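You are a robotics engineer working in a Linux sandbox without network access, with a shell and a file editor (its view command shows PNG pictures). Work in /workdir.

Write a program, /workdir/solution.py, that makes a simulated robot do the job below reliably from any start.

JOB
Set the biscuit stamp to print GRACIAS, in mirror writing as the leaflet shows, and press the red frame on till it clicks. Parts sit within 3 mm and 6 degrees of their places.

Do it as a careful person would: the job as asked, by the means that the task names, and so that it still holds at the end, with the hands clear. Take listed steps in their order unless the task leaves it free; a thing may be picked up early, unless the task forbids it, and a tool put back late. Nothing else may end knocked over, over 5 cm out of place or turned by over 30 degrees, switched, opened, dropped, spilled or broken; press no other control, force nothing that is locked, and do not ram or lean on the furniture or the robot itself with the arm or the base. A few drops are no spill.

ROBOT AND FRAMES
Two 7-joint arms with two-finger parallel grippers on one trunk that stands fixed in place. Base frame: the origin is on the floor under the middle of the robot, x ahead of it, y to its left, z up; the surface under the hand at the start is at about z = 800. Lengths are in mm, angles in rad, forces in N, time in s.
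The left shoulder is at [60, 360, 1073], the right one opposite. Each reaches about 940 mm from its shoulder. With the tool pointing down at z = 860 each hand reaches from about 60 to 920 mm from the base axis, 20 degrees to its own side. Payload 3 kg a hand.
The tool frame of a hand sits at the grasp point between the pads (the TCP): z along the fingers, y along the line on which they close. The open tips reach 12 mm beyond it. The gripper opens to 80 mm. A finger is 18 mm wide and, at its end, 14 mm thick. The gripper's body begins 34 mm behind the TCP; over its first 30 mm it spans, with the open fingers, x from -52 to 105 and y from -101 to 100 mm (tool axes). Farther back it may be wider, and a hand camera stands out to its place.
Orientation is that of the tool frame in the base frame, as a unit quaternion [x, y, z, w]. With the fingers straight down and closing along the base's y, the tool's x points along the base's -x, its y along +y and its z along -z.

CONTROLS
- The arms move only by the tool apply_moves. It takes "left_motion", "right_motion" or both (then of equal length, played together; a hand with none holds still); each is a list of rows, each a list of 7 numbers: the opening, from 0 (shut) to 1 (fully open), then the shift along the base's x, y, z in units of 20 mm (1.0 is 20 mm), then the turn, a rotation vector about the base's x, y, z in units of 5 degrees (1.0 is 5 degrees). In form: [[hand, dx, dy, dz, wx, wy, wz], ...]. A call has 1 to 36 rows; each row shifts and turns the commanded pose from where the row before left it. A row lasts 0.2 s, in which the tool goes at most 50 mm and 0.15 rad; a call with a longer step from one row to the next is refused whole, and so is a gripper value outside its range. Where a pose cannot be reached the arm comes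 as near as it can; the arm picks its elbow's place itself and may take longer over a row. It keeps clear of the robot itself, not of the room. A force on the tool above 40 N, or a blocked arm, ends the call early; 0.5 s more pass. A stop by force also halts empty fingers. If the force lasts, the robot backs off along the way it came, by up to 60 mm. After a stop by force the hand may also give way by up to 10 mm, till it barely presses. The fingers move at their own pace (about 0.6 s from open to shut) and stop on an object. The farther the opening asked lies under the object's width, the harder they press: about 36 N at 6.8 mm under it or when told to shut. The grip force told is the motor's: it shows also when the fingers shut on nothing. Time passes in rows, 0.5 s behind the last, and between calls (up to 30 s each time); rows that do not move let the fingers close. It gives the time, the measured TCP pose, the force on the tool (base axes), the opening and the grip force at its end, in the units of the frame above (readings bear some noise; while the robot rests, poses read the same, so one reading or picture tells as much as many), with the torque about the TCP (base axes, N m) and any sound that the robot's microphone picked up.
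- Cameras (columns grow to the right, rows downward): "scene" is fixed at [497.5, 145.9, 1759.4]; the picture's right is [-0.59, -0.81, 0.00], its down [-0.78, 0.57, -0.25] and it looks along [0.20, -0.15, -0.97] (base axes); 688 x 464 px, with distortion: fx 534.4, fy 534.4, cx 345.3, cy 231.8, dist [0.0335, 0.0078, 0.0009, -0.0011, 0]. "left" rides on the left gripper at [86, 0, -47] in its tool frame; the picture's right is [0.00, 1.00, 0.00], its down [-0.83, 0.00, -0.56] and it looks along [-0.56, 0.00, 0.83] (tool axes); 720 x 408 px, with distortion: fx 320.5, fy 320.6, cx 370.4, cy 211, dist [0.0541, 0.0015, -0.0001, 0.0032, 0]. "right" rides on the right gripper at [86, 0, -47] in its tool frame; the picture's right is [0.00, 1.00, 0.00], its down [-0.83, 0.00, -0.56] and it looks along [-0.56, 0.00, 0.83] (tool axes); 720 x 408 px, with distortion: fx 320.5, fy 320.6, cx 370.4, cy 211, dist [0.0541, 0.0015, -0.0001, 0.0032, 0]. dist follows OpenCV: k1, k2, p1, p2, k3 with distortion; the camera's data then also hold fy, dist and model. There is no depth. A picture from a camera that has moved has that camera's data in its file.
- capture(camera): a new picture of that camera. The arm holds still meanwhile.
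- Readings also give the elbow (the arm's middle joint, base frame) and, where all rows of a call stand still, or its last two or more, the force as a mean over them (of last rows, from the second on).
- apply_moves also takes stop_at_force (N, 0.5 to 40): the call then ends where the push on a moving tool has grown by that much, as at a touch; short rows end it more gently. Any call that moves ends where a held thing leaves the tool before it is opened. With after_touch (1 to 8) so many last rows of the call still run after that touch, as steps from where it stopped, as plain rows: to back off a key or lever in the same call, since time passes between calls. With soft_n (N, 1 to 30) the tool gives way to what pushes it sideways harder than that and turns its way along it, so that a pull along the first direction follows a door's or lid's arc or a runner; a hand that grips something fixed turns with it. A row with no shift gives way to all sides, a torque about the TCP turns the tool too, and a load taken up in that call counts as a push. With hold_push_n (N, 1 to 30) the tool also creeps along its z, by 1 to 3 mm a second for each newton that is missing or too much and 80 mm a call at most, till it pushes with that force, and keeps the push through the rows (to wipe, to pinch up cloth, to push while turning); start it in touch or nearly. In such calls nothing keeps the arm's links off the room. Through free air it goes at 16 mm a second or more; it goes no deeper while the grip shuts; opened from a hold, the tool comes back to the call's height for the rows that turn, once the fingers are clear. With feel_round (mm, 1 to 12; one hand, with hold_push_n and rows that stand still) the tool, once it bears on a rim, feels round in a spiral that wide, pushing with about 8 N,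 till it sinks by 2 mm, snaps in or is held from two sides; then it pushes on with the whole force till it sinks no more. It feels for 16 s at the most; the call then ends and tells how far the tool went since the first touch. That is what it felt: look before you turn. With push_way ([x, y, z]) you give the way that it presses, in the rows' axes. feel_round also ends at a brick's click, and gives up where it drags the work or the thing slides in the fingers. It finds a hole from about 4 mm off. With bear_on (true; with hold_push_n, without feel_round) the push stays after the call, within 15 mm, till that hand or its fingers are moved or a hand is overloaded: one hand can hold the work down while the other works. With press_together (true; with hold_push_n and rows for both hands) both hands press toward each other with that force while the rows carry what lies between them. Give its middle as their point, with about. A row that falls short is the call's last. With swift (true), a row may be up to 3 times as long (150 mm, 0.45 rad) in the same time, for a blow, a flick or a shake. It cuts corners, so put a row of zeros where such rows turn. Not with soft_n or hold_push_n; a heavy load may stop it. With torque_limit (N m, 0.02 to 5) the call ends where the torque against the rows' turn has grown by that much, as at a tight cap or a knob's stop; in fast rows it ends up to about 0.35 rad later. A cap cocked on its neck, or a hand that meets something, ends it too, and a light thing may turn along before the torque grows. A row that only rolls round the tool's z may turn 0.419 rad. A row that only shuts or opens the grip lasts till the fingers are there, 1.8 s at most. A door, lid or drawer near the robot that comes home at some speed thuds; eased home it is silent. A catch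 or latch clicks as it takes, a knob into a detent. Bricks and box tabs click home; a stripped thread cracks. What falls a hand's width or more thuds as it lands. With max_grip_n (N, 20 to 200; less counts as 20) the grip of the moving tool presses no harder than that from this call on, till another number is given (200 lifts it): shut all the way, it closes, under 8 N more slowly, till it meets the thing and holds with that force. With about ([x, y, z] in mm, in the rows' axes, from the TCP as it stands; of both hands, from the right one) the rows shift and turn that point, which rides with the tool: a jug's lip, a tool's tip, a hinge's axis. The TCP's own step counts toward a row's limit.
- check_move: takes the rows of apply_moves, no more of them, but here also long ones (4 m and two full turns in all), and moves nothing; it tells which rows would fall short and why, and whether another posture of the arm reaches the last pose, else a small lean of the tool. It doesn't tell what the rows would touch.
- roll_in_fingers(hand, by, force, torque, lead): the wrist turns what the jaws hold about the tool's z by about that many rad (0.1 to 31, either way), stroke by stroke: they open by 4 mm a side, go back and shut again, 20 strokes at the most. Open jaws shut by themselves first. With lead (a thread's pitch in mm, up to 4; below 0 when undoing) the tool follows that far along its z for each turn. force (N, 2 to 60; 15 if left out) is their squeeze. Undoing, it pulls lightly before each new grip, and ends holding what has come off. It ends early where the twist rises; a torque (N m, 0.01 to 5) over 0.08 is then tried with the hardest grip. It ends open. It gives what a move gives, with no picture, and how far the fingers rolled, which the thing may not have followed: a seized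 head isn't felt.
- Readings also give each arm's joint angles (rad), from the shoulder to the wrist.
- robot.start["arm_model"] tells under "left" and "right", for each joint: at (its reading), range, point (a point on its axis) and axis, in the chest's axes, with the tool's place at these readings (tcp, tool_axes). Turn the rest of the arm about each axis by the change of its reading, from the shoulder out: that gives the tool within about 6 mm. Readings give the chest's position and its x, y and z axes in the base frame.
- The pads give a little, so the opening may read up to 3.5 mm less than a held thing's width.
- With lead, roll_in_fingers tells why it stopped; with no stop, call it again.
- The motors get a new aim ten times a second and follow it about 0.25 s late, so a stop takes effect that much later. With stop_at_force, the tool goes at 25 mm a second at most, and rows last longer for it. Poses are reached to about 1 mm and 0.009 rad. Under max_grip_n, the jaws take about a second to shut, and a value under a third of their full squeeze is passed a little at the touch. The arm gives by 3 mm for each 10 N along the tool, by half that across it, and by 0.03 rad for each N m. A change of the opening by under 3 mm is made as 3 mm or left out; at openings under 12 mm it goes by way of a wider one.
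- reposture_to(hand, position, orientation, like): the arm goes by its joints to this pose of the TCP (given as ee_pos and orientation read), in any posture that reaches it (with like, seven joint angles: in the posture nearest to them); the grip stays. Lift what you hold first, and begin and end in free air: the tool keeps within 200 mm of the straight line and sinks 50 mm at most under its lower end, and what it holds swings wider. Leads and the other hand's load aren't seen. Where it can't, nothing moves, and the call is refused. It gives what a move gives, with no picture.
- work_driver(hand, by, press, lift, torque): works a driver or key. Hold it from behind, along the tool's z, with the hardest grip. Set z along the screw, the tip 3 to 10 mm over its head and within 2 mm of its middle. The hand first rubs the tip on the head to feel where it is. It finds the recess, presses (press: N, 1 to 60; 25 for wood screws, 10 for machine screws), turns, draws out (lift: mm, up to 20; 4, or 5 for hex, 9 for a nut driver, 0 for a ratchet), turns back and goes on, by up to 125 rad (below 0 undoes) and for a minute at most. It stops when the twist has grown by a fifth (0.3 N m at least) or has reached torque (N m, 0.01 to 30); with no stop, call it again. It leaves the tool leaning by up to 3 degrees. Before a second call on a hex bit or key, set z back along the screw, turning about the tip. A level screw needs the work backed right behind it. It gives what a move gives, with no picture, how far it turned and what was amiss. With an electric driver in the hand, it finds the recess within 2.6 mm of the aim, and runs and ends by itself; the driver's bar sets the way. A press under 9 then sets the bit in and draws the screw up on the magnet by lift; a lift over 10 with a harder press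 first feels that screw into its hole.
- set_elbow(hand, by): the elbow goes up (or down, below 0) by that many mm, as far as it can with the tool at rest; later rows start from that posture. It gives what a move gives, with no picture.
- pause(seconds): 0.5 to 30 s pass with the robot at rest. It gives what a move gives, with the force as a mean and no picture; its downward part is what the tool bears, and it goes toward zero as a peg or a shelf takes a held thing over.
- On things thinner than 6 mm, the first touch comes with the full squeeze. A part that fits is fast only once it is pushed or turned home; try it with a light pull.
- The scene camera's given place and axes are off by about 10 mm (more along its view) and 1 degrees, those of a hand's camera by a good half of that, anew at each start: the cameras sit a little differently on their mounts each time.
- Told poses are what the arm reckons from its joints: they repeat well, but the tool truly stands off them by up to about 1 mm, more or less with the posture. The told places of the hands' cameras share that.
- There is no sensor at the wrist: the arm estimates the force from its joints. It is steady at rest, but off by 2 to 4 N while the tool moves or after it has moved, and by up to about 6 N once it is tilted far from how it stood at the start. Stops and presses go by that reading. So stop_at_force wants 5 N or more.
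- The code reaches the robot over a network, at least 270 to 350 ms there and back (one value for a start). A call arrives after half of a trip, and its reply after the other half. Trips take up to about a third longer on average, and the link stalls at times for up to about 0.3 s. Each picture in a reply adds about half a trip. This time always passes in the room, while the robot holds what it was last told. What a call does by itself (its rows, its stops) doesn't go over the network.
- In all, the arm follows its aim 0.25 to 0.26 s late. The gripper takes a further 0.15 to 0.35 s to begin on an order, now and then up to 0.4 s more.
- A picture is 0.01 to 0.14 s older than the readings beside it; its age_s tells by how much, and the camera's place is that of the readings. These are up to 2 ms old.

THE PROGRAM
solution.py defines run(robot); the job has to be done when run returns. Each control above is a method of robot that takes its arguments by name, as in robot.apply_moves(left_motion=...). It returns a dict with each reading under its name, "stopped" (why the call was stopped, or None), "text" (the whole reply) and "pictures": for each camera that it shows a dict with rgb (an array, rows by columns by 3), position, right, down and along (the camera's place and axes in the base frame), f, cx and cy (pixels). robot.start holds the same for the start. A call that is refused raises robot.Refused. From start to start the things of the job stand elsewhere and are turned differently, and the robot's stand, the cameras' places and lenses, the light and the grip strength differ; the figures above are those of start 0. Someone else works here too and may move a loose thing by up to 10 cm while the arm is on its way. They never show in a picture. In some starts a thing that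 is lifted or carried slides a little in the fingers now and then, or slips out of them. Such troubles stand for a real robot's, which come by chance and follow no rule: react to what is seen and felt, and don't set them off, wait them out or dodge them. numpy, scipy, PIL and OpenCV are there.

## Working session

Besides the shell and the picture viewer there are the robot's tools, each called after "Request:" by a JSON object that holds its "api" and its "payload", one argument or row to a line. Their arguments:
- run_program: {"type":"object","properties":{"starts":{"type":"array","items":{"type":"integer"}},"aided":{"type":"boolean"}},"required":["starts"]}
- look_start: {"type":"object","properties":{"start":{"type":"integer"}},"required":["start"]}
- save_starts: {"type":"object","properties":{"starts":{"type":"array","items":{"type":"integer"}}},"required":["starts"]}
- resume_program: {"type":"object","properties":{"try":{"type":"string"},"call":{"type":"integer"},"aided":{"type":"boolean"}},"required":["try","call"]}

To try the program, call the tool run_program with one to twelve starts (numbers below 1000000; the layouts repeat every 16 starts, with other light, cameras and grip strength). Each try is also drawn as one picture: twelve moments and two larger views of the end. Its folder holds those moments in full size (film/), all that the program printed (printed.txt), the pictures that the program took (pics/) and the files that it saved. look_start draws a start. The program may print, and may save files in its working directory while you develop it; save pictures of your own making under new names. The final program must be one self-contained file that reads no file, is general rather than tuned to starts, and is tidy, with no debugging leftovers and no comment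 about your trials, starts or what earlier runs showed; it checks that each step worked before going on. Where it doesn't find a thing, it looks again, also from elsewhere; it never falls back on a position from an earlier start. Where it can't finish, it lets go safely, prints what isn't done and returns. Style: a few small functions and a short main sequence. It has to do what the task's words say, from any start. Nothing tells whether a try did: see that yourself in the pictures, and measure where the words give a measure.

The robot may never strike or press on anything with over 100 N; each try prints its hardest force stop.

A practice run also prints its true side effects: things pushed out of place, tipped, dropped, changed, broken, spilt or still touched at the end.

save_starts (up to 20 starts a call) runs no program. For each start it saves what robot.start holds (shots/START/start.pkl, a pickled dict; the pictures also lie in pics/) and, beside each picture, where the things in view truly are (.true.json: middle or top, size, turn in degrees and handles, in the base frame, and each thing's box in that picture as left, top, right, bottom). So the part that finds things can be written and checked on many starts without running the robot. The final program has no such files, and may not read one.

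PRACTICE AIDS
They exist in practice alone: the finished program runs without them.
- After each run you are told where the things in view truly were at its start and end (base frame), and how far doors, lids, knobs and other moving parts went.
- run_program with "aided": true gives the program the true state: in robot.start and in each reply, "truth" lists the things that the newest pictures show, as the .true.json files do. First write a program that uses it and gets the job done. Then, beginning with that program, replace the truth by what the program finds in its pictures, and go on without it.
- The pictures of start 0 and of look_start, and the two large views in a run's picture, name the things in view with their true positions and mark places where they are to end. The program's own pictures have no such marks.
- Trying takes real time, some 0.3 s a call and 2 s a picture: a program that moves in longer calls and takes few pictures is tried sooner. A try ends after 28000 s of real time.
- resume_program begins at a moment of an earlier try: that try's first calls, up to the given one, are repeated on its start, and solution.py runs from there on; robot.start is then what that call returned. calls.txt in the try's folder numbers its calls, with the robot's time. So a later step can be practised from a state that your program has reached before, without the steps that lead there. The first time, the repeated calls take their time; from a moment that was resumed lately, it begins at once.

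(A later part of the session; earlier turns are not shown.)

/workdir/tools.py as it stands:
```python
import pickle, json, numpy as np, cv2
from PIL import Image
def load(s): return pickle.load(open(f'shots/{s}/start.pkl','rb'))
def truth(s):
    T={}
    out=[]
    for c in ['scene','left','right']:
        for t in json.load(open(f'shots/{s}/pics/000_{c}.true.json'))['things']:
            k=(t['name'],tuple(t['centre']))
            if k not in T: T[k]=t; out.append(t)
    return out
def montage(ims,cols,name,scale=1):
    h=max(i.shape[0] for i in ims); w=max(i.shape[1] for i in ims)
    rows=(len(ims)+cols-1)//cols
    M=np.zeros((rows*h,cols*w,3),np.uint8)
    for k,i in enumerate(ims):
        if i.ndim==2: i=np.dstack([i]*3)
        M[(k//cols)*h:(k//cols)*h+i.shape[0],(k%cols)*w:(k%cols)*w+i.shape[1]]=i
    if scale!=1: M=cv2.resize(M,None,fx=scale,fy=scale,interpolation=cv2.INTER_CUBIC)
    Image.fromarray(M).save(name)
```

View /workdir/v/b.png

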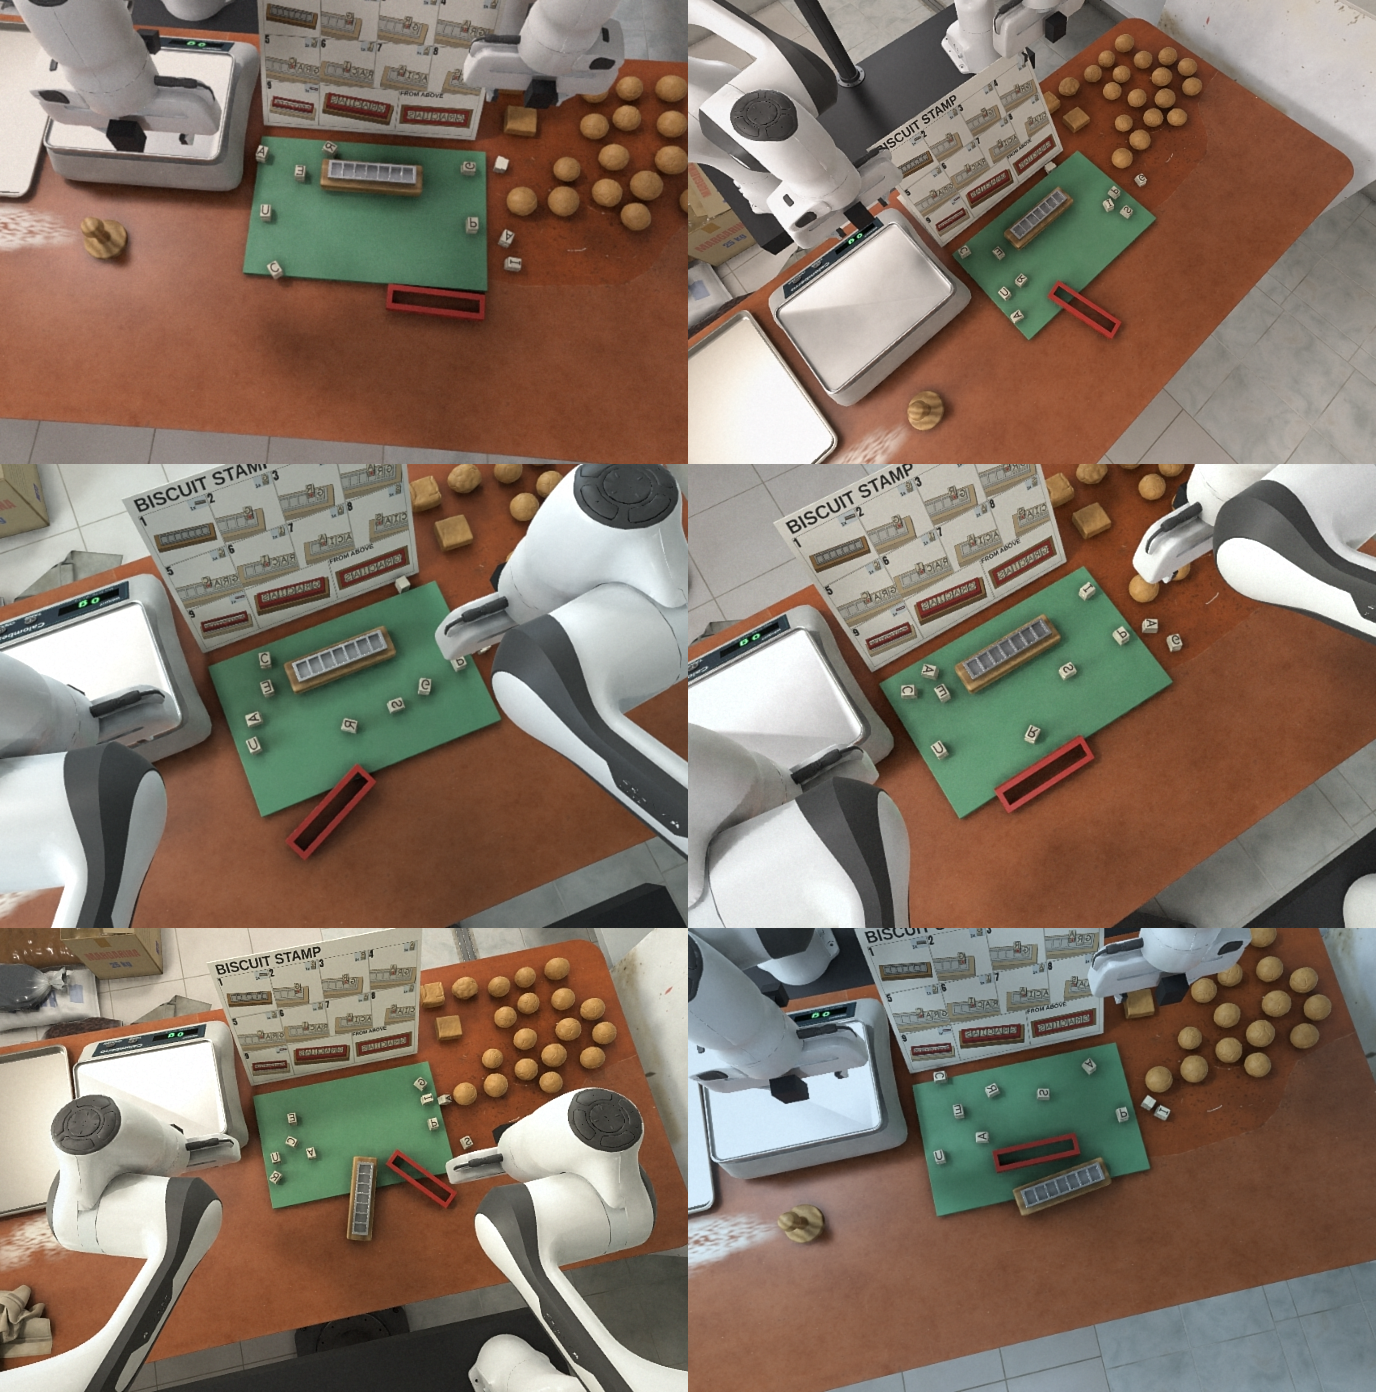

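View /workdir/v/c.png

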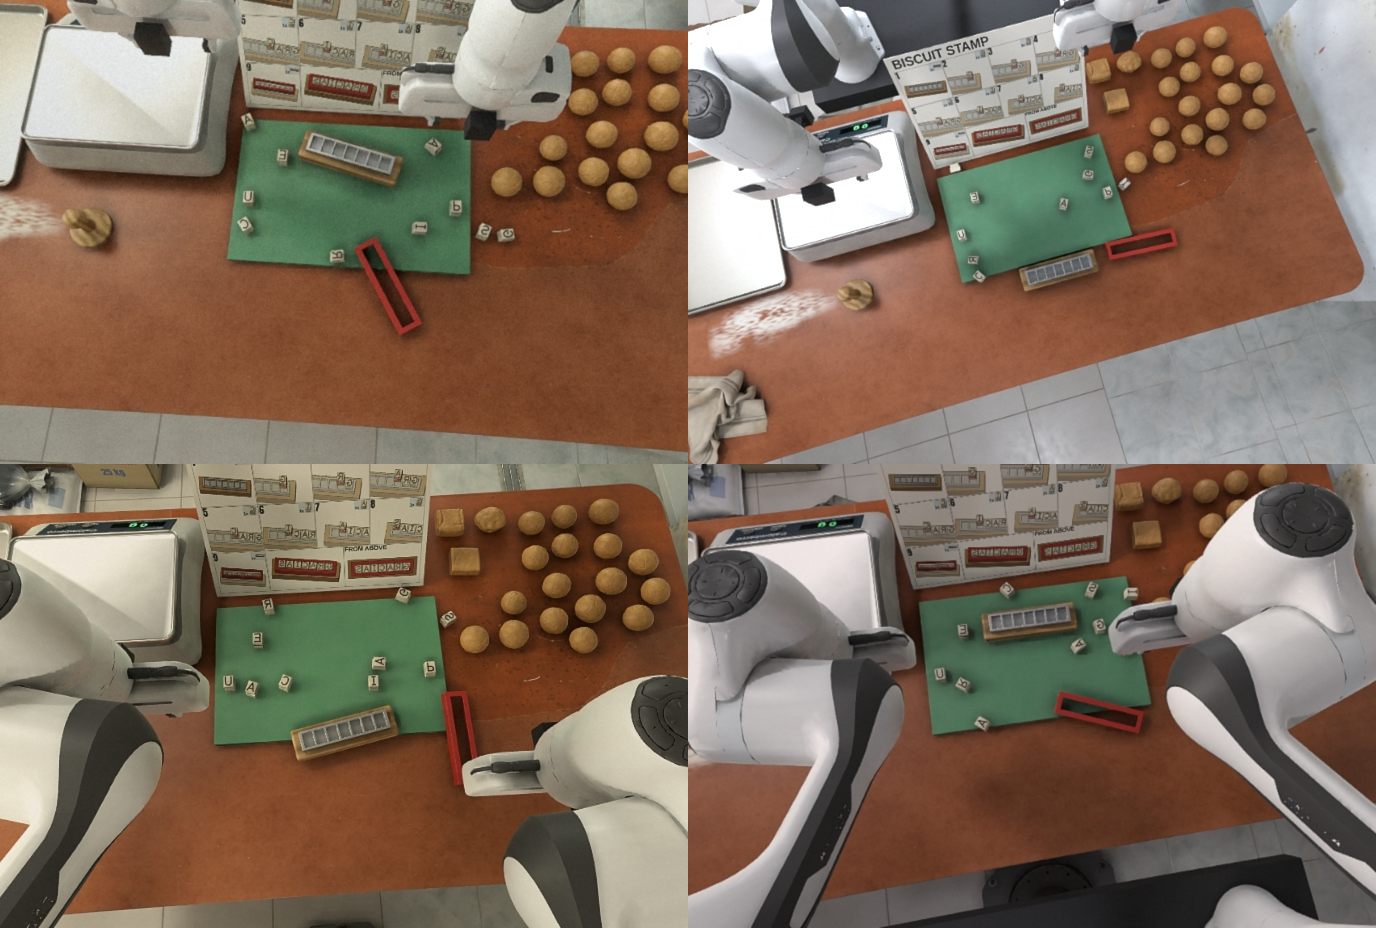

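```bash
cd /workdir; python3 -c "
from tools import *
for s in [6,7,13,1]:
    for t in truth(s):
        if 'letter' not in t['name']: print(s,t)
import collections
print(collections.Counter(t['name'] for s in range(16) for t in truth(s)))
for t in truth(10)+truth(8): 
    if t.get('tilt'): print(t)
"
cat > solution.py <<'E'
import numpy as np
from scipy.spatial.transform import Rotation as Rot

def pose(r,h): return np.array(r[h+'_ee_pos'],float), Rot.from_quat(r[h+'_orientation'])
def go(robot,r,h,p,R,g=1.0,**kw):
    p0,R0=pose(r,h)
    d=np.array(p)-p0; w=(R*R0.inv()).as_rotvec()
    n=int(max(1,np.ceil(np.linalg.norm(d)/35),np.ceil(np.linalg.norm(w)/0.13)))
    rows=[[g,*(d/n/20),*(np.degrees(w)/n/5)]]*n
    while rows:
        r=robot.apply_moves(**{h+'_motion':rows[:36]},**kw); rows=rows[36:]
    return r
DOWN=Rot.from_quat([0,1,0,0])
def campose(c,look,yaw=0):
    pass
def run(robot):
    r=robot.start
    print([t['name'] for t in r['truth']])
    h='right'
    def shot(p,R):
        nonlocal r
        r=go(robot,r,h,p,R)
        print(r['text']); print(r['pictures'].keys())
        c=robot.capture(camera=h); print(c.keys(), c['text'])
    # leaflet: camera looks ahead
    Ry=lambda a: Rot.from_euler('y',a,degrees=True)
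    Rz=lambda a: Rot.from_euler('z',a,degrees=True)
    shot([800,-50,1000],Ry(-20)*DOWN)
    shot([820,-120,950],Ry(-25)*DOWN)
    shot([820,40,950],Ry(-25)*DOWN)
    shot([830,-120,900],Ry(-20)*DOWN)
    shot([830,40,900],Ry(-20)*DOWN)
    shot([766,-18,900],DOWN)
    shot([780,-18,920],Ry(34)*DOWN)
    shot([648,-125,870],DOWN)
    shot([560,100,900],Ry(20)*DOWN)
E
```

```text
6 {'name': 'stamp block', 'centre': [530.0, 70.0, 831.0], 'size': [190.0, 56.0, 39.0], 'yaw': 90.0, 'tilt': 0, 'foot_top_z': [812.0, 851.0], 'box': [320, 158, 423, 196]}
6 {'name': 'stamp frame', 'centre': [758.0, 197.0, 810.0], 'size': [171.0, 44.0, 20.0], 'yaw': 87.0, 'tilt': 0, 'foot_top_z': [800.0, 819.0], 'box': [386, 283, 485, 322]}
6 {'name': 'dough ball', 'centre': [553.0, 355.0, 820.0], 'corners': [[574.0, 371.0, 815.0], [541.0, 380.0, 820.0], [528.0, 344.0, 820.0], [564.0, 330.0, 820.0]], 'top_z': 840.0, 'box': [507, 187, 537, 216]}
6 {'name': 'dough block', 'centre': [375.0, 359.0, 811.0], 'corners': [[402.0, 387.0, 802.0], [351.0, 391.0, 803.0], [348.0, 333.0, 803.0], [398.0, 329.0, 802.0]], 'top_z': 822.0, 'box': [504, 106, 537, 137]}
6 {'name': 'dough ball', 'centre': [547.0, 433.0, 820.0], 'corners': [[575.0, 429.0, 816.0], [550.0, 460.0, 816.0], [518.0, 430.0, 821.0], [549.0, 405.0, 821.0]], 'top_z': 841.0, 'box': [548, 187, 579, 216]}
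6 {'name': 'dough ball', 'centre': [478.0, 443.0, 817.0], 'corners': [[500.0, 437.0, 818.0], [486.0, 466.0, 817.0], [458.0, 456.0, 813.0], [471.0, 421.0, 817.0]], 'top_z': 835.0, 'box': [554, 157, 580, 181]}
6 {'name': 'stamp leaflet', 'centre': [325.0, 60.0, 933.0], 'size': [420.0, 193.0, 265.0], 'yaw': 90.0, 'tilt': 0, 'foot_top_z': [800.0, 1065.0], 'box': [257, -2, 507, 140]}
7 {'name': 'stamp block', 'centre': [630.0, 70.0, 831.0], 'size': [190.0, 56.0, 39.0], 'yaw': 90.0, 'tilt': 0, 'foot_top_z': [812.0, 851.0], 'box': [316, 186, 385, 250]}
7 {'name': 'stamp frame', 'centre': [866.0, -12.0, 818.0], 'size': [171.0, 44.0, 20.0], 'yaw': 14.0, 'tilt': 6, 'foot_top_z': [800.0, 837.0], 'box': [359, 280, 433, 339]}
7 {'name': 'weighing scale', 'centre': [512.0, -350.0, 858.0], 'size': [355.0, 330.0, 116.0], 'yaw': -90.0, 'tilt': 0, 'foot_top_z': [800.0, 916.0], 'box': [79, 208, 283, 408]}
7 {'name': 'scale tare key', 'centre': [384.0, -390.0, 865.0], 'handles': [[383.0, -390.0, 867.0]], 'moves': 'slides', 'axis': [0.59, 0.0, -0.81], 'now': -0.0, 'shut_open': [0.0, 2.0], 'box': [125, 262, 134, 269]}
7 {'name': 'scale power key', 'centre': [384.0, -441.0, 865.0], 'handles': [[383.0, -441.0, 867.0]], 'moves': 'slides', 'axis': [0.59, 0.0, -0.81], 'now': -0.0, 'shut_open': [0.0, 2.0], 'box': [105, 276, 114, 285]}
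7 {'name': 'stamp leaflet', 'centre': [422.0, 56.0, 933.0], 'size': [420.0, 193.0, 265.0], 'yaw': 89.0, 'tilt': 0, 'foot_top_z': [800.0, 1065.0], 'box': [177, 47, 375, 247]}
7 {'name': 'dough block', 'centre': [475.0, 359.0, 811.0], 'corners': [[502.0, 387.0, 802.0], [451.0, 391.0, 803.0], [448.0, 333.0, 803.0], [498.0, 329.0, 802.0]], 'top_z': 822.0, 'box': [374, 107, 402, 133]}
13 {'name': 'stamp block', 'centre': [813.0, 38.0, 819.0], 'size': [190.0, 56.0, 39.0], 'yaw': -90.0, 'tilt': 0, 'foot_top_z': [800.0, 839.0], 'box': [331, 249, 411, 291]}
13 {'name': 'stamp frame', 'centre': [807.0, 252.0, 810.0], 'size': [171.0, 44.0, 20.0], 'yaw': -93.0, 'tilt': 0, 'foot_top_z': [800.0, 819.0], 'box': [416, 228, 489, 261]}
13 {'name': 'weighing scale', 'centre': [462.0, -400.0, 858.0], 'size': [355.0, 330.0, 116.0], 'yaw': -90.0, 'tilt': 0, 'foot_top_z': [800.0, 916.0], 'box': [84, 109, 247, 262]}
13 {'name': 'stamp leaflet', 'centre': [375.0, 10.0, 933.0], 'size': [420.0, 193.0, 265.0], 'yaw': 90.0, 'tilt': 0, 'foot_top_z': [800.0, 1065.0], 'box': [195, 13, 401, 170]}
13 {'name': 'dough block', 'centre': [425.0, 309.0, 811.0], 'corners': [[452.0, 337.0, 802.0], [401.0, 341.0, 803.0], [398.0, 283.0, 803.0], [448.0, 279.0, 802.0]], 'top_z': 822.0, 'box': [415, 88, 441, 113]}
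13 {'name': 'dough ball', 'centre': [603.0, 305.0, 820.0], 'corners': [[624.0, 321.0, 815.0], [591.0, 330.0, 820.0], [578.0, 294.0, 820.0], [614.0, 280.0, 820.0]], 'top_z': 840.0, 'box': [436, 151, 459, 173]}
13 {'name': 'wooden biscuit press', 'centre': [735.0, -455.0, 843.0], 'size': [76.0, 76.0, 87.0], 'yaw': -90.0, 'tilt': 0, 'foot_top_z': [800.0, 887.0], 'box': [149, 279, 186, 310]}
1 {'name': 'stamp block', 'centre': [530.0, 70.0, 831.0], 'size': [190.0, 56.0, 39.0], 'yaw': 90.0, 'tilt': 0, 'foot_top_z': [812.0, 851.0], 'box': [281, 156, 385, 204]}
1 {'name': 'stamp frame', 'centre': [768.0, 139.0, 818.0], 'size': [171.0, 44.0, 20.0], 'yaw': 131.0, 'tilt': 6, 'foot_top_z': [800.0, 835.0], 'box': [357, 250, 434, 342]}
1 {'name': 'dough ball', 'centre': [553.0, 355.0, 820.0], 'corners': [[574.0, 371.0, 815.0], [541.0, 380.0, 820.0], [528.0, 344.0, 820.0], [564.0, 330.0, 820.0]], 'top_z': 840.0, 'box': [465, 151, 495, 179]}
1 {'name': 'dough ball', 'centre': [547.0, 433.0, 820.0], 'corners': [[575.0, 429.0, 816.0], [550.0, 460.0, 816.0], [518.0, 430.0, 821.0], [549.0, 405.0, 821.0]], 'top_z': 841.0, 'box': [503, 140, 533, 170]}
1 {'name': 'dough ball', 'centre': [478.0, 443.0, 817.0], 'corners': [[500.0, 437.0, 818.0], [486.0, 466.0, 817.0], [458.0, 456.0, 813.0], [471.0, 421.0, 817.0]], 'top_z': 835.0, 'box': [500, 115, 525, 135]}
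1 {'name': 'white thread', 'centre': [636.0, 458.0, 801.0], 'corners': [[637.0, 441.0, 801.0], [631.0, 474.0, 801.0], [631.0, 474.0, 801.0], [637.0, 441.0, 801.0]], 'top_z': 801.0}
Counter({'letter a tile': 32, 'dough ball': 24, 'stamp block': 16, 'letter g tile': 16, 'letter r tile': 16, 'letter c tile': 16, 'letter i tile': 16, 'letter s tile': 16, 'stamp frame': 16, 'letter u tile': 16, 'letter p tile': 14, 'letter e tile': 13, 'wooden biscuit press': 11, 'weighing scale': 9, 'white thread': 7, 'small green board': 7, 'dough block': 4, 'stamp leaflet': 3, 'scale tare key': 1, 'scale power key': 1})
{'name': 'stamp block', 'centre': [501.0, -108.0, 830.0], 'size': [190.0, 56.0, 39.0], 'yaw': 163.0, 'tilt': 6, 'foot_top_z': [800.0, 859.0], 'box': [347, 228, 378, 313]}
{'name': 'letter a tile', 'centre': [694.0, -355.0, 816.0], 'size': [18.0, 26.0, 24.0], 'yaw': -1.0, 'tilt': 33, 'foot_top_z': [799.0, 833.0], 'box': [437, 166, 452, 177]}
{'name': 'stamp frame', 'centre': [518.0, -251.0, 822.0], 'size': [171.0, 44.0, 20.0], 'yaw': 43.0, 'tilt': 9, 'foot_top_z': [800.0, 843.0], 'box': [386, 221, 457, 280]}
{'name': 'letter a tile', 'centre': [656.0, -367.0, 809.0], 'size': [18.0, 26.0, 24.0], 'yaw': 143.0, 'tilt': 90, 'foot_top_z': [800.0, 818.0], 'box': [478, 182, 491, 191]}
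{'name': 'letter i tile', 'centre': [815.0, -280.0, 813.0], 'size': [18.0, 26.0, 24.0], 'yaw': 97.0, 'tilt': 90, 'foot_top_z': [800.0, 826.0], 'box': [395, 112, 410, 129]}
{'name': 'stamp frame', 'centre': [487.0, -10.0, 817.0], 'size': [171.0, 44.0, 20.0], 'yaw': -65.0, 'tilt': 8, 'foot_top_z': [800.0, 835.0], 'box': [285, 300, 377, 396]}
```

Request:
{"api": "run_program", "payload": {
  "starts": [0],
  "aided": true
}}

```text
start 0: the program ran to its end; ended at 23 s after 18 calls; force stops 0; side effects: none; picture: runs/002_start0/film.png
truly, at the start (base frame, mm): stamp block middle [766.0, -18.0, 831.0], turned -89.0 degrees; letter g tile middle [681.0, -268.0, 812.0], turned -39.0 degrees; letter r tile middle [674.0, 102.0, 824.0], turned 56.0 degrees; letter a tile middle [700.0, -296.0, 812.0], turned -95.0 degrees; letter c tile middle [811.0, 113.0, 824.0], turned -89.0 degrees; letter i tile middle [792.0, -190.0, 824.0], turned -89.0 degrees; letter a tile middle [592.0, 28.0, 824.0], turned 69.0 degrees; letter s tile middle [648.0, -125.0, 824.0], turned -7.0 degrees; stamp frame middle [533.0, 171.0, 816.0], turned 37.0 degrees; letter u tile middle [678.0, 171.0, 824.0], turned -87.0 degrees; wooden biscuit press middle [615.0, 455.0, 843.0], turned 90.0 degrees; letter p tile middle [689.0, -209.0, 824.0], turned 93.0 degrees; letter e tile middle [764.0, 117.0, 824.0], turned -91.0 degrees; dough ball middle [747.0, -305.0, 820.0]; dough ball middle [753.0, -382.0, 820.0]; white thread middle [664.0, -408.0, 801.0]
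truly, at the end (base frame, mm): stamp block middle [766.0, -18.0, 831.0], turned -89.0 degrees; letter g tile middle [681.0, -268.0, 812.0], turned -39.0 degrees; letter r tile middle [674.0, 102.0, 824.0], turned 56.0 degrees; letter a tile middle [700.0, -296.0, 812.0], turned -95.0 degrees; letter c tile middle [811.0, 113.0, 824.0], turned -89.0 degrees; letter i tile middle [792.0, -190.0, 824.0], turned -89.0 degrees; letter a tile middle [592.0, 28.0, 824.0], turned 69.0 degrees; letter s tile middle [648.0, -125.0, 824.0], turned -7.0 degrees; stamp frame middle [533.0, 171.0, 816.0], turned 37.0 degrees; letter u tile middle [678.0, 171.0, 824.0], turned -87.0 degrees; small green board middle [706.0, -19.0, 806.0], turned -89.0 degrees; letter e tile middle [764.0, 117.0, 824.0], turned -91.0 degrees; wooden biscuit press middle [615.0, 455.0, 843.0], turned 90.0 degrees; letter p tile middle [689.0, -209.0, 824.0], turned 93.0 degrees; weighing scale middle [888.0, 400.0, 858.0], turned 90.0 degrees; stamp leaflet middle [969.0, -3.0, 933.0], turned -91.0 degrees
 80.2
left_grip_force: 0.1
left_joint angles: [0.115, -0.058, 0.047, 2.126, 0.003, 1.073, 0.161]
left_elbow: [123.1, 349.1, 1393.1]
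right_ee_pos: [768.3, -18.0, 902.7]
right_orientation: [-0.001, 0.999, -0.001, -0.047]
right_force: [-1.7, 1.5, -1.5]
right_moment: [-0.16, -0.06, 0.06]
right_width: 80.2
right_grip_force: 0.0
right_joint angles: [0.457, 1.19, -0.047, 0.588, 0.084, 1.452, 0.422]
right_elbow: [353.0, -220.9, 1113.9]
right hand out of reach, approached as far as the arm can: row 2 (row 2: the arm is stretched; short by 5.0 mm and 0.105 rad)
right joints allow a turn about the tool's z of: [1.571, -4.189]
chest position: [0.1, 0.1, 1072.9]
chest axes: [[1.0, 0.0, 0.0], [0.0, 1.0, 0.0], [0.0, 0.0, 1.0]]
dict_keys([])
dict_keys(['stopped', 'text', 'taken', 'truth', 'pictures']) taken
clock: 19.3
left_ee_pos: [582.5, 274.1, 1075.3]
left_orientation: [-0.001, 1.0, 0.0, 0.0]
left_force: [0.3, -1.0, -1.7]
left_moment: [0.07, 0.28, -0.25]
left_width: 80.2
left_grip_force: 0.0
left_joint angles: [0.115, -0.058, 0.047, 2.126, 0.003, 1.073, 0.161]
left_elbow: [123.1, 349.1, 1393.1]
right_ee_pos: [647.4, -124.9, 870.8]
right_orientation: [0.0, 1.0, 0.002, -0.002]
right_force: [0.4, 1.7, -0.8]
right_moment: [-0.1, 0.02, 0.07]
right_width: 80.2
right_grip_force: 0.0
right_joint angles: [0.422, 0.513, -0.045, 1.895, 0.04, 0.737, 0.353]
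right_elbow: [268.0, -270.1, 1307.9]
right joints allow a turn about the tool's z of: [2.269, -4.538]
chest position: [0.2, 0.2, 1072.9]
chest axes: [[1.0, -0.0001, -0.0001], [0.0001, 1.0, -0.0001], [0.0001, 0.0001, 1.0]]
dict_keys([])
dict_keys(['stopped', 'text', 'taken', 'truth', 'pictures']) taken
clock: 22.2
left_ee_pos: [582.4, 273.9, 1075.4]
left_orientation: [0.0, 1.0, 0.0, 0.0]
left_force: [-0.3, -3.6, -1.3]
left_moment: [0.35, 0.28, -0.28]
left_width: 80.2
left_grip_force: 0.1
left_joint angles: [0.115, -0.058, 0.047, 2.126, 0.003, 1.072, 0.161]
left_elbow: [123.1, 349.1, 1393.1]
right_ee_pos: [560.4, 99.2, 899.9]
right_orientation: [0.001, 0.985, -0.004, -0.171]
right_force: [1.7, 3.3, -1.9]
right_moment: [-0.42, 0.11, 0.22]
right_width: 80.2
right_grip_force: 0.1
right_joint angles: [0.609, 0.761, 0.106, 1.353, 0.143, 1.306, 0.641]
right_elbow: [282.1, -193.9, 1245.1]
right joints allow a turn about the tool's z of: [1.571, -4.712]
chest position: [0.1, -0.1, 1072.9]
chest axes: [[1.0, 0.0, 0.0], [0.0, 1.0, 0.0002], [0.0, -0.0002, 1.0]]
dict_keys([])
dict_keys(['stopped', 'text', 'taken', 'truth', 'pictures']) taken
```

```bash
cd /workdir; ls runs/002_start0 runs/002_start0/pics; cat runs/002_start0/calls.txt | cut -c1-200; grep -E "right_ee|right_ori|reach|allow" runs/002_start0/printed.txt; python3 -c "
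from tools import *
import glob
f=sorted(glob.glob('runs/002_start0/pics/*right.png'))
print(f)
ims=[np.array(Image.open(x).convert('RGB')) for x in f]
montage(ims[-9:-3],2,'v/a.png')
montage(ims[-3:],2,'v/b.png')
"
```

```text
runs/002_start0:
calls.txt
film
film.png
pics
printed.txt
solution.py

runs/002_start0/pics:
000_left.json
000_left.png
000_right.json
000_right.png
000_scene.json
000_scene.png
002_right.json
002_right.png
004_right.json
004_right.png
007_right.json
007_right.png
009_right.json
009_right.png
012_right.json
012_right.png
014_right.json
014_right.png
016_right.json
016_right.png
019_right.json
019_right.png
021_right.json
021_right.png
1 2.5 s apply_moves
2 2.9 s capture
3 4.6 s apply_moves
4 4.9 s capture
5 7.1 s apply_moves
6 7.5 s capture
7 9.5 s apply_moves
8 9.9 s capture
9 12.5 s apply_moves
10 12.9 s capture
11 14.6 s apply_moves
12 14.9 s capture
13 16.6 s apply_moves
14 16.9 s capture
15 19.3 s apply_moves
16 19.7 s capture
17 22.2 s apply_moves
18 22.6 s capture
right_ee_pos: [800.0, -50.9, 1000.0]
right_orientation: [0.003, 0.985, 0.0, 0.173]
right joints allow a turn about the tool's z of: [1.92, -4.363]
right_ee_pos: [820.3, -118.3, 950.6]
right_orientation: [-0.003, 0.977, 0.0, 0.215]
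right joints allow a turn about the tool's z of: [2.094, -4.538]
right_ee_pos: [819.7, 39.5, 949.5]
right_orientation: [-0.001, 0.976, -0.001, 0.217]
right joints allow a turn about the tool's z of: [1.571, -4.538]
right_ee_pos: [829.9, -119.7, 900.5]
right_orientation: [0.0, 0.984, 0.002, 0.177]
right joints allow a turn about the tool's z of: [1.92, -4.363]
right_ee_pos: [828.0, 38.3, 899.6]
right_orientation: [0.001, 0.985, -0.001, 0.173]
right joints allow a turn about the tool's z of: [0.0, 0.0]
right_ee_pos: [767.7, -16.6, 899.7]
right_orientation: [-0.002, 1.0, 0.002, 0.001]
right joints allow a turn about the tool's z of: [1.745, -4.363]
right_ee_pos: [768.3, -18.0, 902.7]
right_orientation: [-0.001, 0.999, -0.001, -0.047]
right hand out of reach, approached as far as the arm can: row 2 (row 2: the arm is stretched; short by 5.0 mm and 0.105 rad)
right joints allow a turn about the tool's z of: [1.571, -4.189]
right_ee_pos: [647.4, -124.9, 870.8]
right_orientation: [0.0, 1.0, 0.002, -0.002]
right joints allow a turn about the tool's z of: [2.269, -4.538]
right_ee_pos: [560.4, 99.2, 899.9]
right_orientation: [0.001, 0.985, -0.004, -0.171]
right joints allow a turn about the tool's z of: [1.571, -4.712]
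['runs/002_start0/pics/000_right.png', 'runs/002_start0/pics/002_right.png', 'runs/002_start0/pics/004_right.png', 'runs/002_start0/pics/007_right.png', 'runs/002_start0/pics/009_right.png', 'runs/002_start0/pics/012_right.png', 'runs/002_start0/pics/014_right.png', 'runs/002_start0/pics/016_right.png', 'runs/002_start0/pics/019_right.png', 'runs/002_start0/pics/021_right.png']
```

View /workdir/v/a.png

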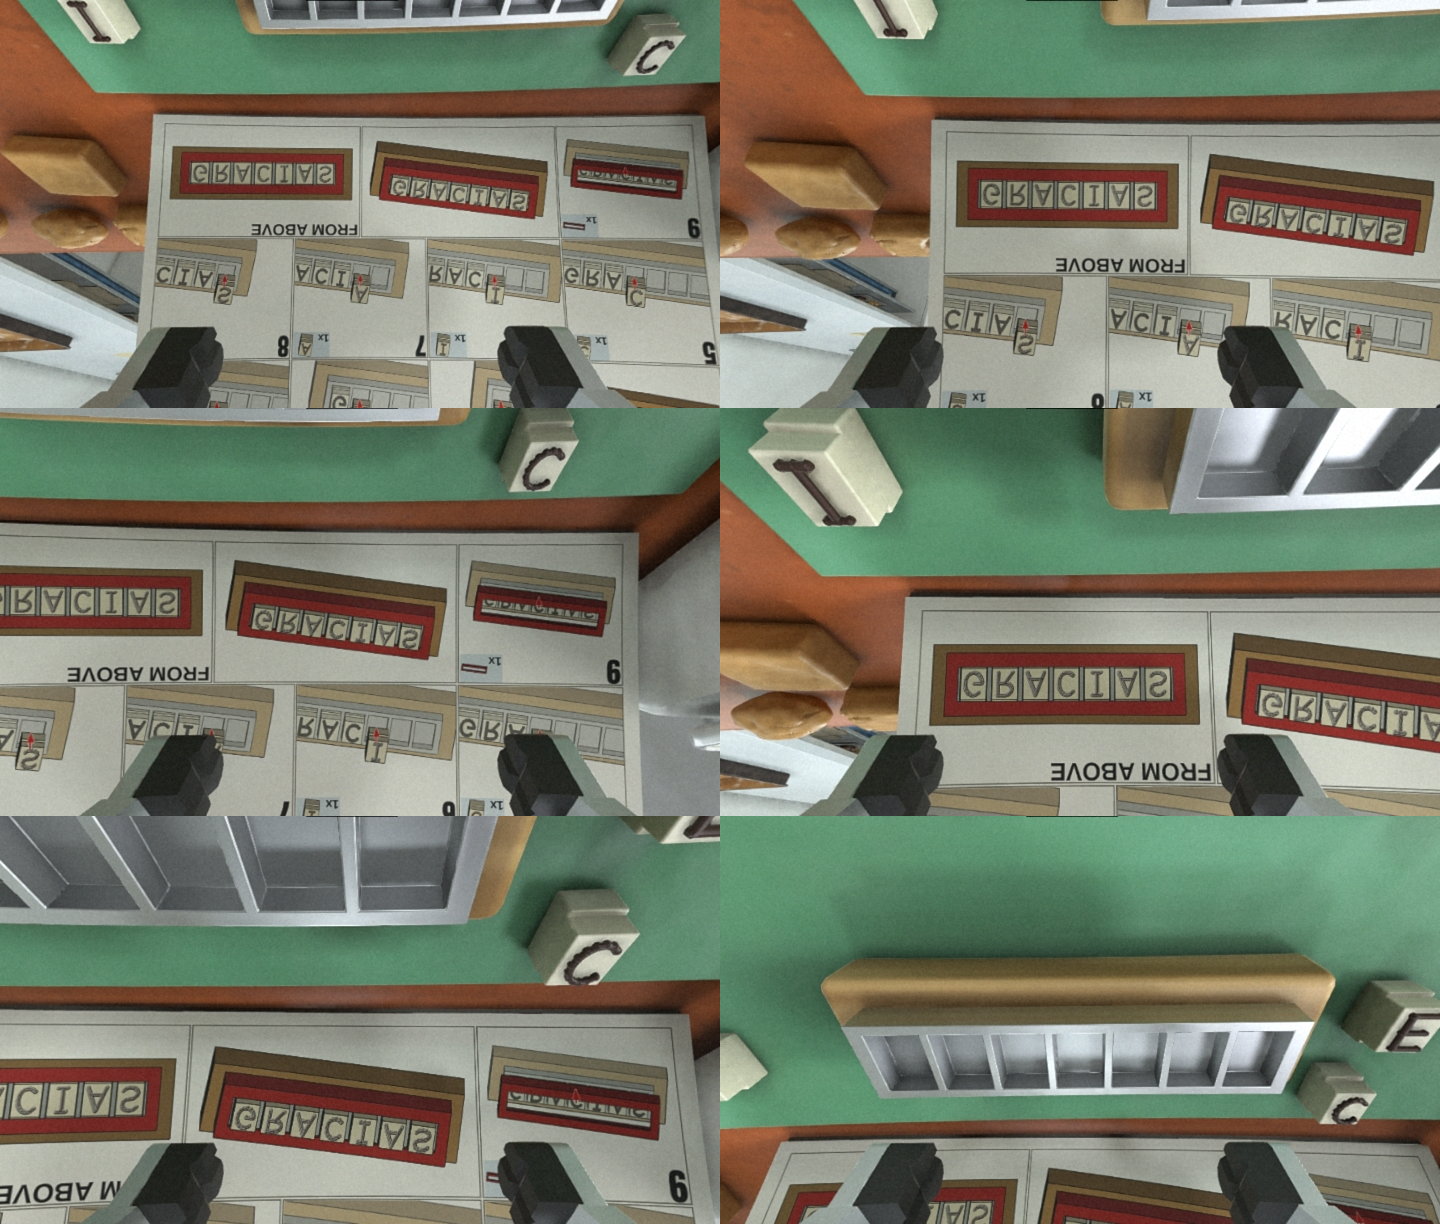

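View /workdir/v/b.png

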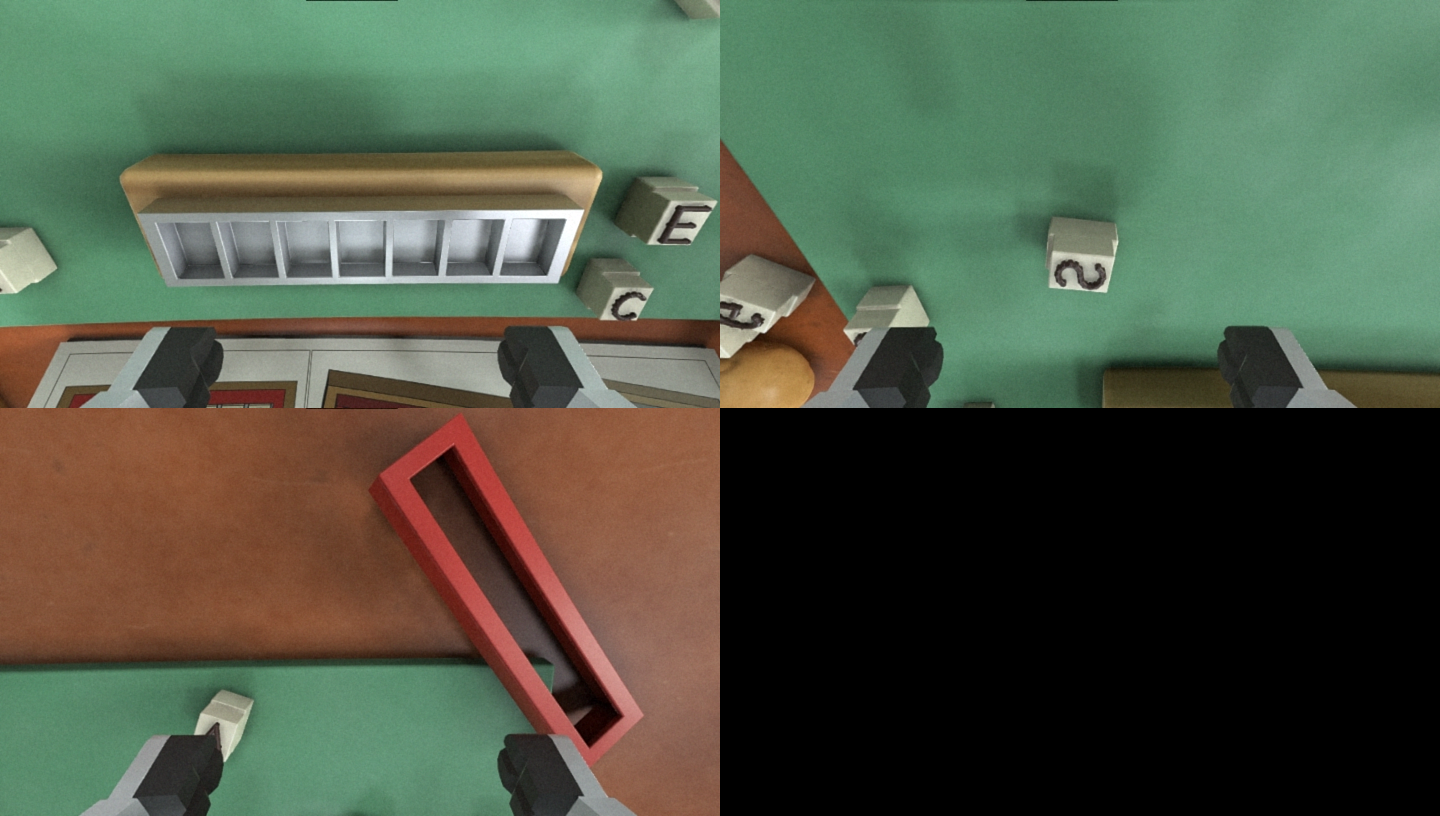

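View /workdir/runs/002_start0/film.png

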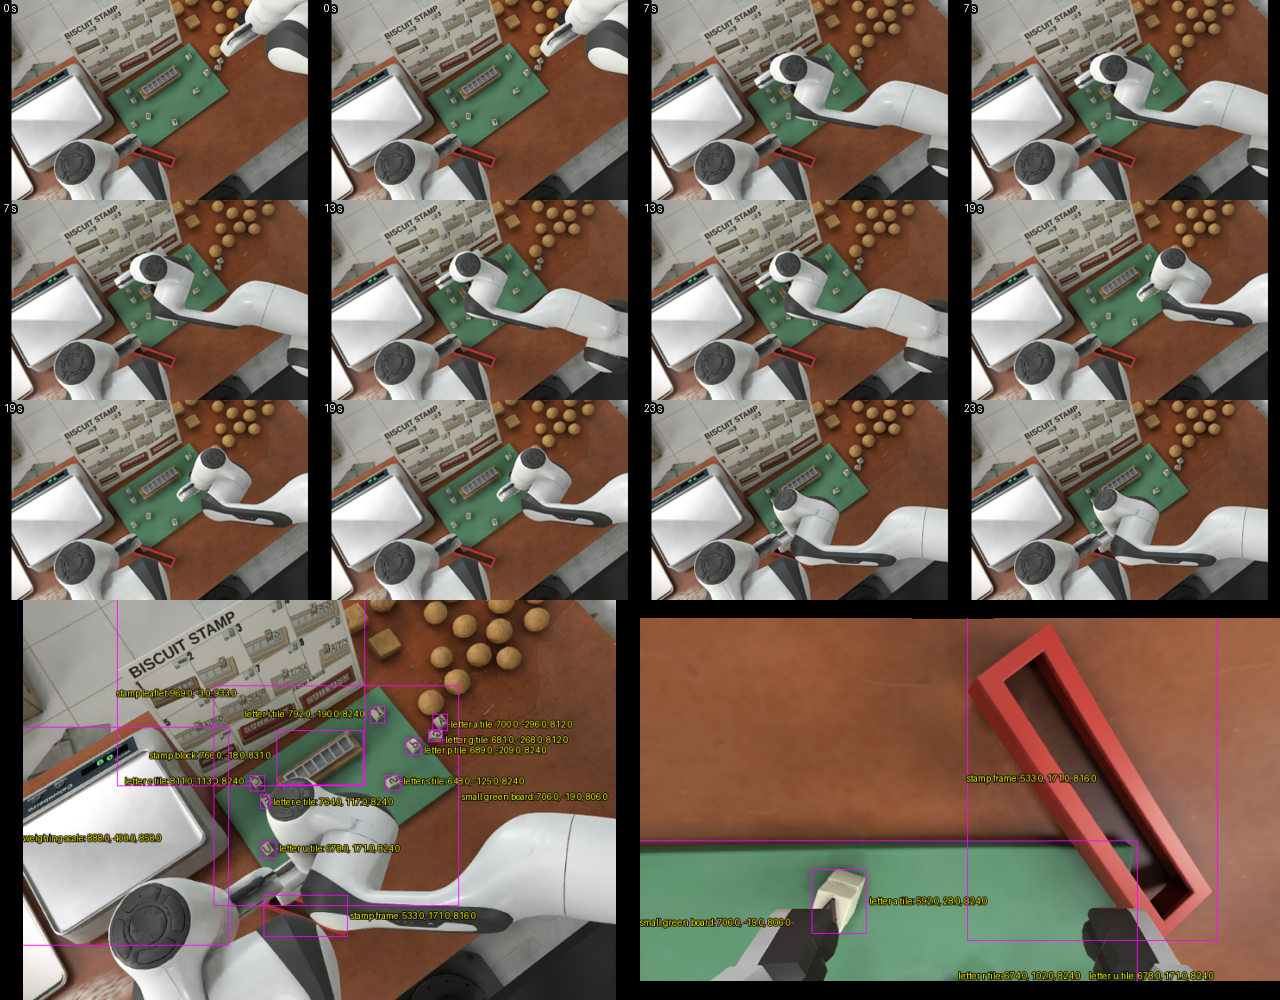

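```bash
cd /workdir; cat > devlib.py <<'E'
import numpy as np, pickle
from scipy.spatial.transform import Rotation as Rot
DOWN=Rot.from_quat([0,1,0,0])
Rx=lambda a: Rot.from_euler('x',a,degrees=True)
Ry=lambda a: Rot.from_euler('y',a,degrees=True)
Rz=lambda a: Rot.from_euler('z',a,degrees=True)
class Dev:
    def __init__(s,robot):
        s.robot=robot; s.r=robot.start; s.g={'left':1.0,'right':1.0}; s.log=[]
    def pose(s,h): return np.array(s.r[h+'_ee_pos'],float), Rot.from_quat(s.r[h+'_orientation'])
    def go(s,h,p,R,g=None,step=35,**kw):
        if g is not None: s.g[h]=g
        p0,R0=s.pose(h)
        d=np.array(p)-p0; w=(R*R0.inv()).as_rotvec()
        n=int(max(1,np.ceil(np.linalg.norm(d)/step),np.ceil(np.linalg.norm(w)/0.13)))
        rows=[[s.g[h],*(d/n/20),*(np.degrees(w)/n/5)]]*n
        while rows:
            s.r=s.robot.apply_moves(**{h+'_motion':rows[:36]},**kw); rows=rows[36:]
        ex=[l for l in s.r['text'].split('\n') if not l.startswith(('left_','right_','chest','clock')) and 'allow' not in l]
        if ex or s.r['stopped']: print('!!',s.r['stopped'],ex)
        return s.r
    def grip(s,h,g,**kw):
        s.g[h]=g
        s.r=s.robot.apply_moves(**{h+'_motion':[[g,0,0,0,0,0,0]]},**kw); return s.r
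    def shot(s,c,tag=''):
        x=s.robot.capture(camera=c)
        s.log.append(dict(cam=c,tag=tag,pic=x['pictures'][c],truth=x.get('truth'),r={k:v for k,v in s.r.items() if k not in('pictures','arm_model','truth')}))
    def save(s): pickle.dump(s.log,open('log.pkl','wb'))
CAM=np.array([86,0,-47.]); AX=np.array([-0.5614,0,0.8275])
def aim(target,R,d):
    return np.array(target)-R.apply(CAM+AX*d)
E
cat devlib.py > solution.py; cat >> solution.py <<'E'
def run(robot):
    D=Dev(robot); h='right'
    D.go('left',[450,450,1150],DOWN)
    T=[648,-125,824]
    D.go(h,[648,-125,950],DOWN)
    for yaw,tilt,d in [(0,0,110),(0,20,110),(0,-15,140),(45,0,110),(90,0,110),(90,30,110),(90,-15,140),(135,0,110),(180,0,110),(180,30,110),(90,0,200),(0,0,200),(-45,0,110),(-90,0,110),(-90,-15,140),(-45,20,130)]:
        R=Rz(yaw)*Ry(tilt)*DOWN
        p=aim(T,R,d); 
        if p[2]<870: 
            p=aim(T,R,d+(870-p[2])/max(.5,-R.apply(AX)[2]))
        D.go(h,p,R); D.shot(h,'tile')
    T=[766,-18,851]
    D.go(h,[700,-50,950],DOWN)
    for yaw,tilt,d,dy in [(0,0,140,0),(0,-15,160,0),(0,10,130,-50),(0,0,110,50),(45,0,150,0),(90,0,150,-40),(90,20,130,-60),(45,0,250,0),(0,0,300,0),(-45,0,200,0),(-70,0,150,30)]:
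        R=Rz(yaw)*Ry(tilt)*DOWN
        p=aim(np.add(T,[0,dy,0]),R,d); p[2]=max(p[2],890)
        D.go(h,p,R); D.shot(h,'block')
    D.go(h,[600,-250,1050],DOWN)
    # look at the left hand
    D.go(h,[600,-200,1000],Rz(90)*Ry(-45)*DOWN)
    for yaw in [0,90,180]:
        D.go('left',[600,80,1000],Rz(-yaw if yaw<180 else 0)*DOWN if yaw<180 else Rz(-135)*DOWN); D.shot(h,'hand'); D.shot('scene','hand')
    D.go('left',[600,80,1000],DOWN)
    D.go(h,[600,-300,1100],DOWN)
    h='left'
    T=[533,171,820]
    for yaw,tilt,d in [(0,0,180),(37,20,160),(37,-15,160),(-10,34,160),(-53,0,140),(-53,30,140),(-53,-15,160),(-100,0,160),(-143,0,160)]:
        R=Rz(yaw)*Ry(tilt)*DOWN
        p=aim(T,R,d); p[2]=max(p[2],885)
        D.go(h,p,R); D.shot(h,'frame')
    D.save()
E
```

```text
(no output)
```

Request:
{"api": "run_program", "payload": {
  "starts": [0],
  "aided": true
}}

```text
start 0: the program ran to its end; ended at 132 s after 88 calls; force stops 0; side effects: none; picture: runs/003_start0/film.png
truly, at the start (base frame, mm): stamp block middle [766.0, -18.0, 831.0], turned -89.0 degrees; letter g tile middle [681.0, -268.0, 812.0], turned -39.0 degrees; letter r tile middle [674.0, 102.0, 824.0], turned 56.0 degrees; letter a tile middle [700.0, -296.0, 812.0], turned -95.0 degrees; letter c tile middle [811.0, 113.0, 824.0], turned -89.0 degrees; letter i tile middle [792.0, -190.0, 824.0], turned -89.0 degrees; letter a tile middle [592.0, 28.0, 824.0], turned 69.0 degrees; letter s tile middle [648.0, -125.0, 824.0], turned -7.0 degrees; stamp frame middle [533.0, 171.0, 816.0], turned 37.0 degrees; letter u tile middle [678.0, 171.0, 824.0], turned -87.0 degrees; wooden biscuit press middle [615.0, 455.0, 843.0], turned 90.0 degrees; letter p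 tile middle [689.0, -209.0, 824.0], turned 93.0 degrees; letter e tile middle [764.0, 117.0, 824.0], turned -91.0 degrees; dough ball middle [747.0, -305.0, 820.0]; dough ball middle [753.0, -382.0, 820.0]; white thread middle [664.0, -408.0, 801.0]
truly, at the end (base frame, mm): stamp block middle [766.0, -18.0, 831.0], turned -89.0 degrees; letter g tile middle [681.0, -268.0, 812.0], turned -39.0 degrees; letter r tile middle [674.0, 102.0, 824.0], turned 56.0 degrees; letter a tile middle [700.0, -296.0, 812.0], turned -95.0 degrees; letter c tile middle [811.0, 113.0, 824.0], turned -89.0 degrees; letter i tile middle [792.0, -190.0, 824.0], turned -89.0 degrees; letter a tile middle [592.0, 28.0, 824.0], turned 69.0 degrees; letter s tile middle [648.0, -125.0, 824.0], turned -7.0 degrees; stamp frame middle [533.0, 171.0, 816.0], turned 37.0 degrees; letter u tile middle [678.0, 171.0, 824.0], turned -87.0 degrees; letter e tile middle [764.0, 117.0, 824.0], turned -91.0 degrees; small green board middle [706.0, -19.0, 806.0], turned -89.0 degrees; wooden biscuit press middle [615.0, 455.0, 843.0], turned 90.0 degrees; letter p tile middle [689.0, -209.0, 824.0], turned 93.0 degrees; dough ball middle [747.0, -305.0, 820.0]; white thread middle [664.0, -408.0, 801.0]
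!! None ['right hand out of reach, approached as far as the arm can: row 4 (row 4: the arm is stretched; short by 10.0 mm and 0.052 rad)']
!! None ['right hand out of reach, approached as far as the arm can: row 1 (row 1: the arm is stretched; short by 22.0 mm and 0.035 rad)']
```

```bash
cd /workdir; python3 -c "
from tools import *
L=pickle.load(open('runs/003_start0/log.pkl','rb'))
t=[cv2.resize(l['pic']['rgb'][131:291,290:450],None,fx=2.4,fy=2.4,interpolation=cv2.INTER_CUBIC) for l in L if l['tag']=='tile']
montage(t,4,'v/a.png')
montage([l['pic']['rgb'] for l in L if l['tag']=='block'][:8],2,'v/b.png')
montage([l['pic']['rgb'] for l in L if l['tag']=='hand'],2,'v/c.png')
montage([l['pic']['rgb'] for l in L if l['tag']=='frame'][:8],2,'v/d.png')
for l in L:
  for t in l['truth']:
    if t['name'] in ('small green board','stamp leaflet','weighing scale'): print({k:t[k] for k in t if k!='box'})
" | sort | uniq
```

```text
{'name': 'small green board', 'centre': [706.0, -19.0, 806.0], 'size': [440.0, 280.0, 12.0], 'yaw': -89.0, 'tilt': 0, 'foot_top_z': [800.0, 812.0]}
{'name': 'stamp leaflet', 'centre': [969.0, -3.0, 933.0], 'size': [420.0, 193.0, 265.0], 'yaw': -91.0, 'tilt': 0, 'foot_top_z': [800.0, 1065.0]}
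```

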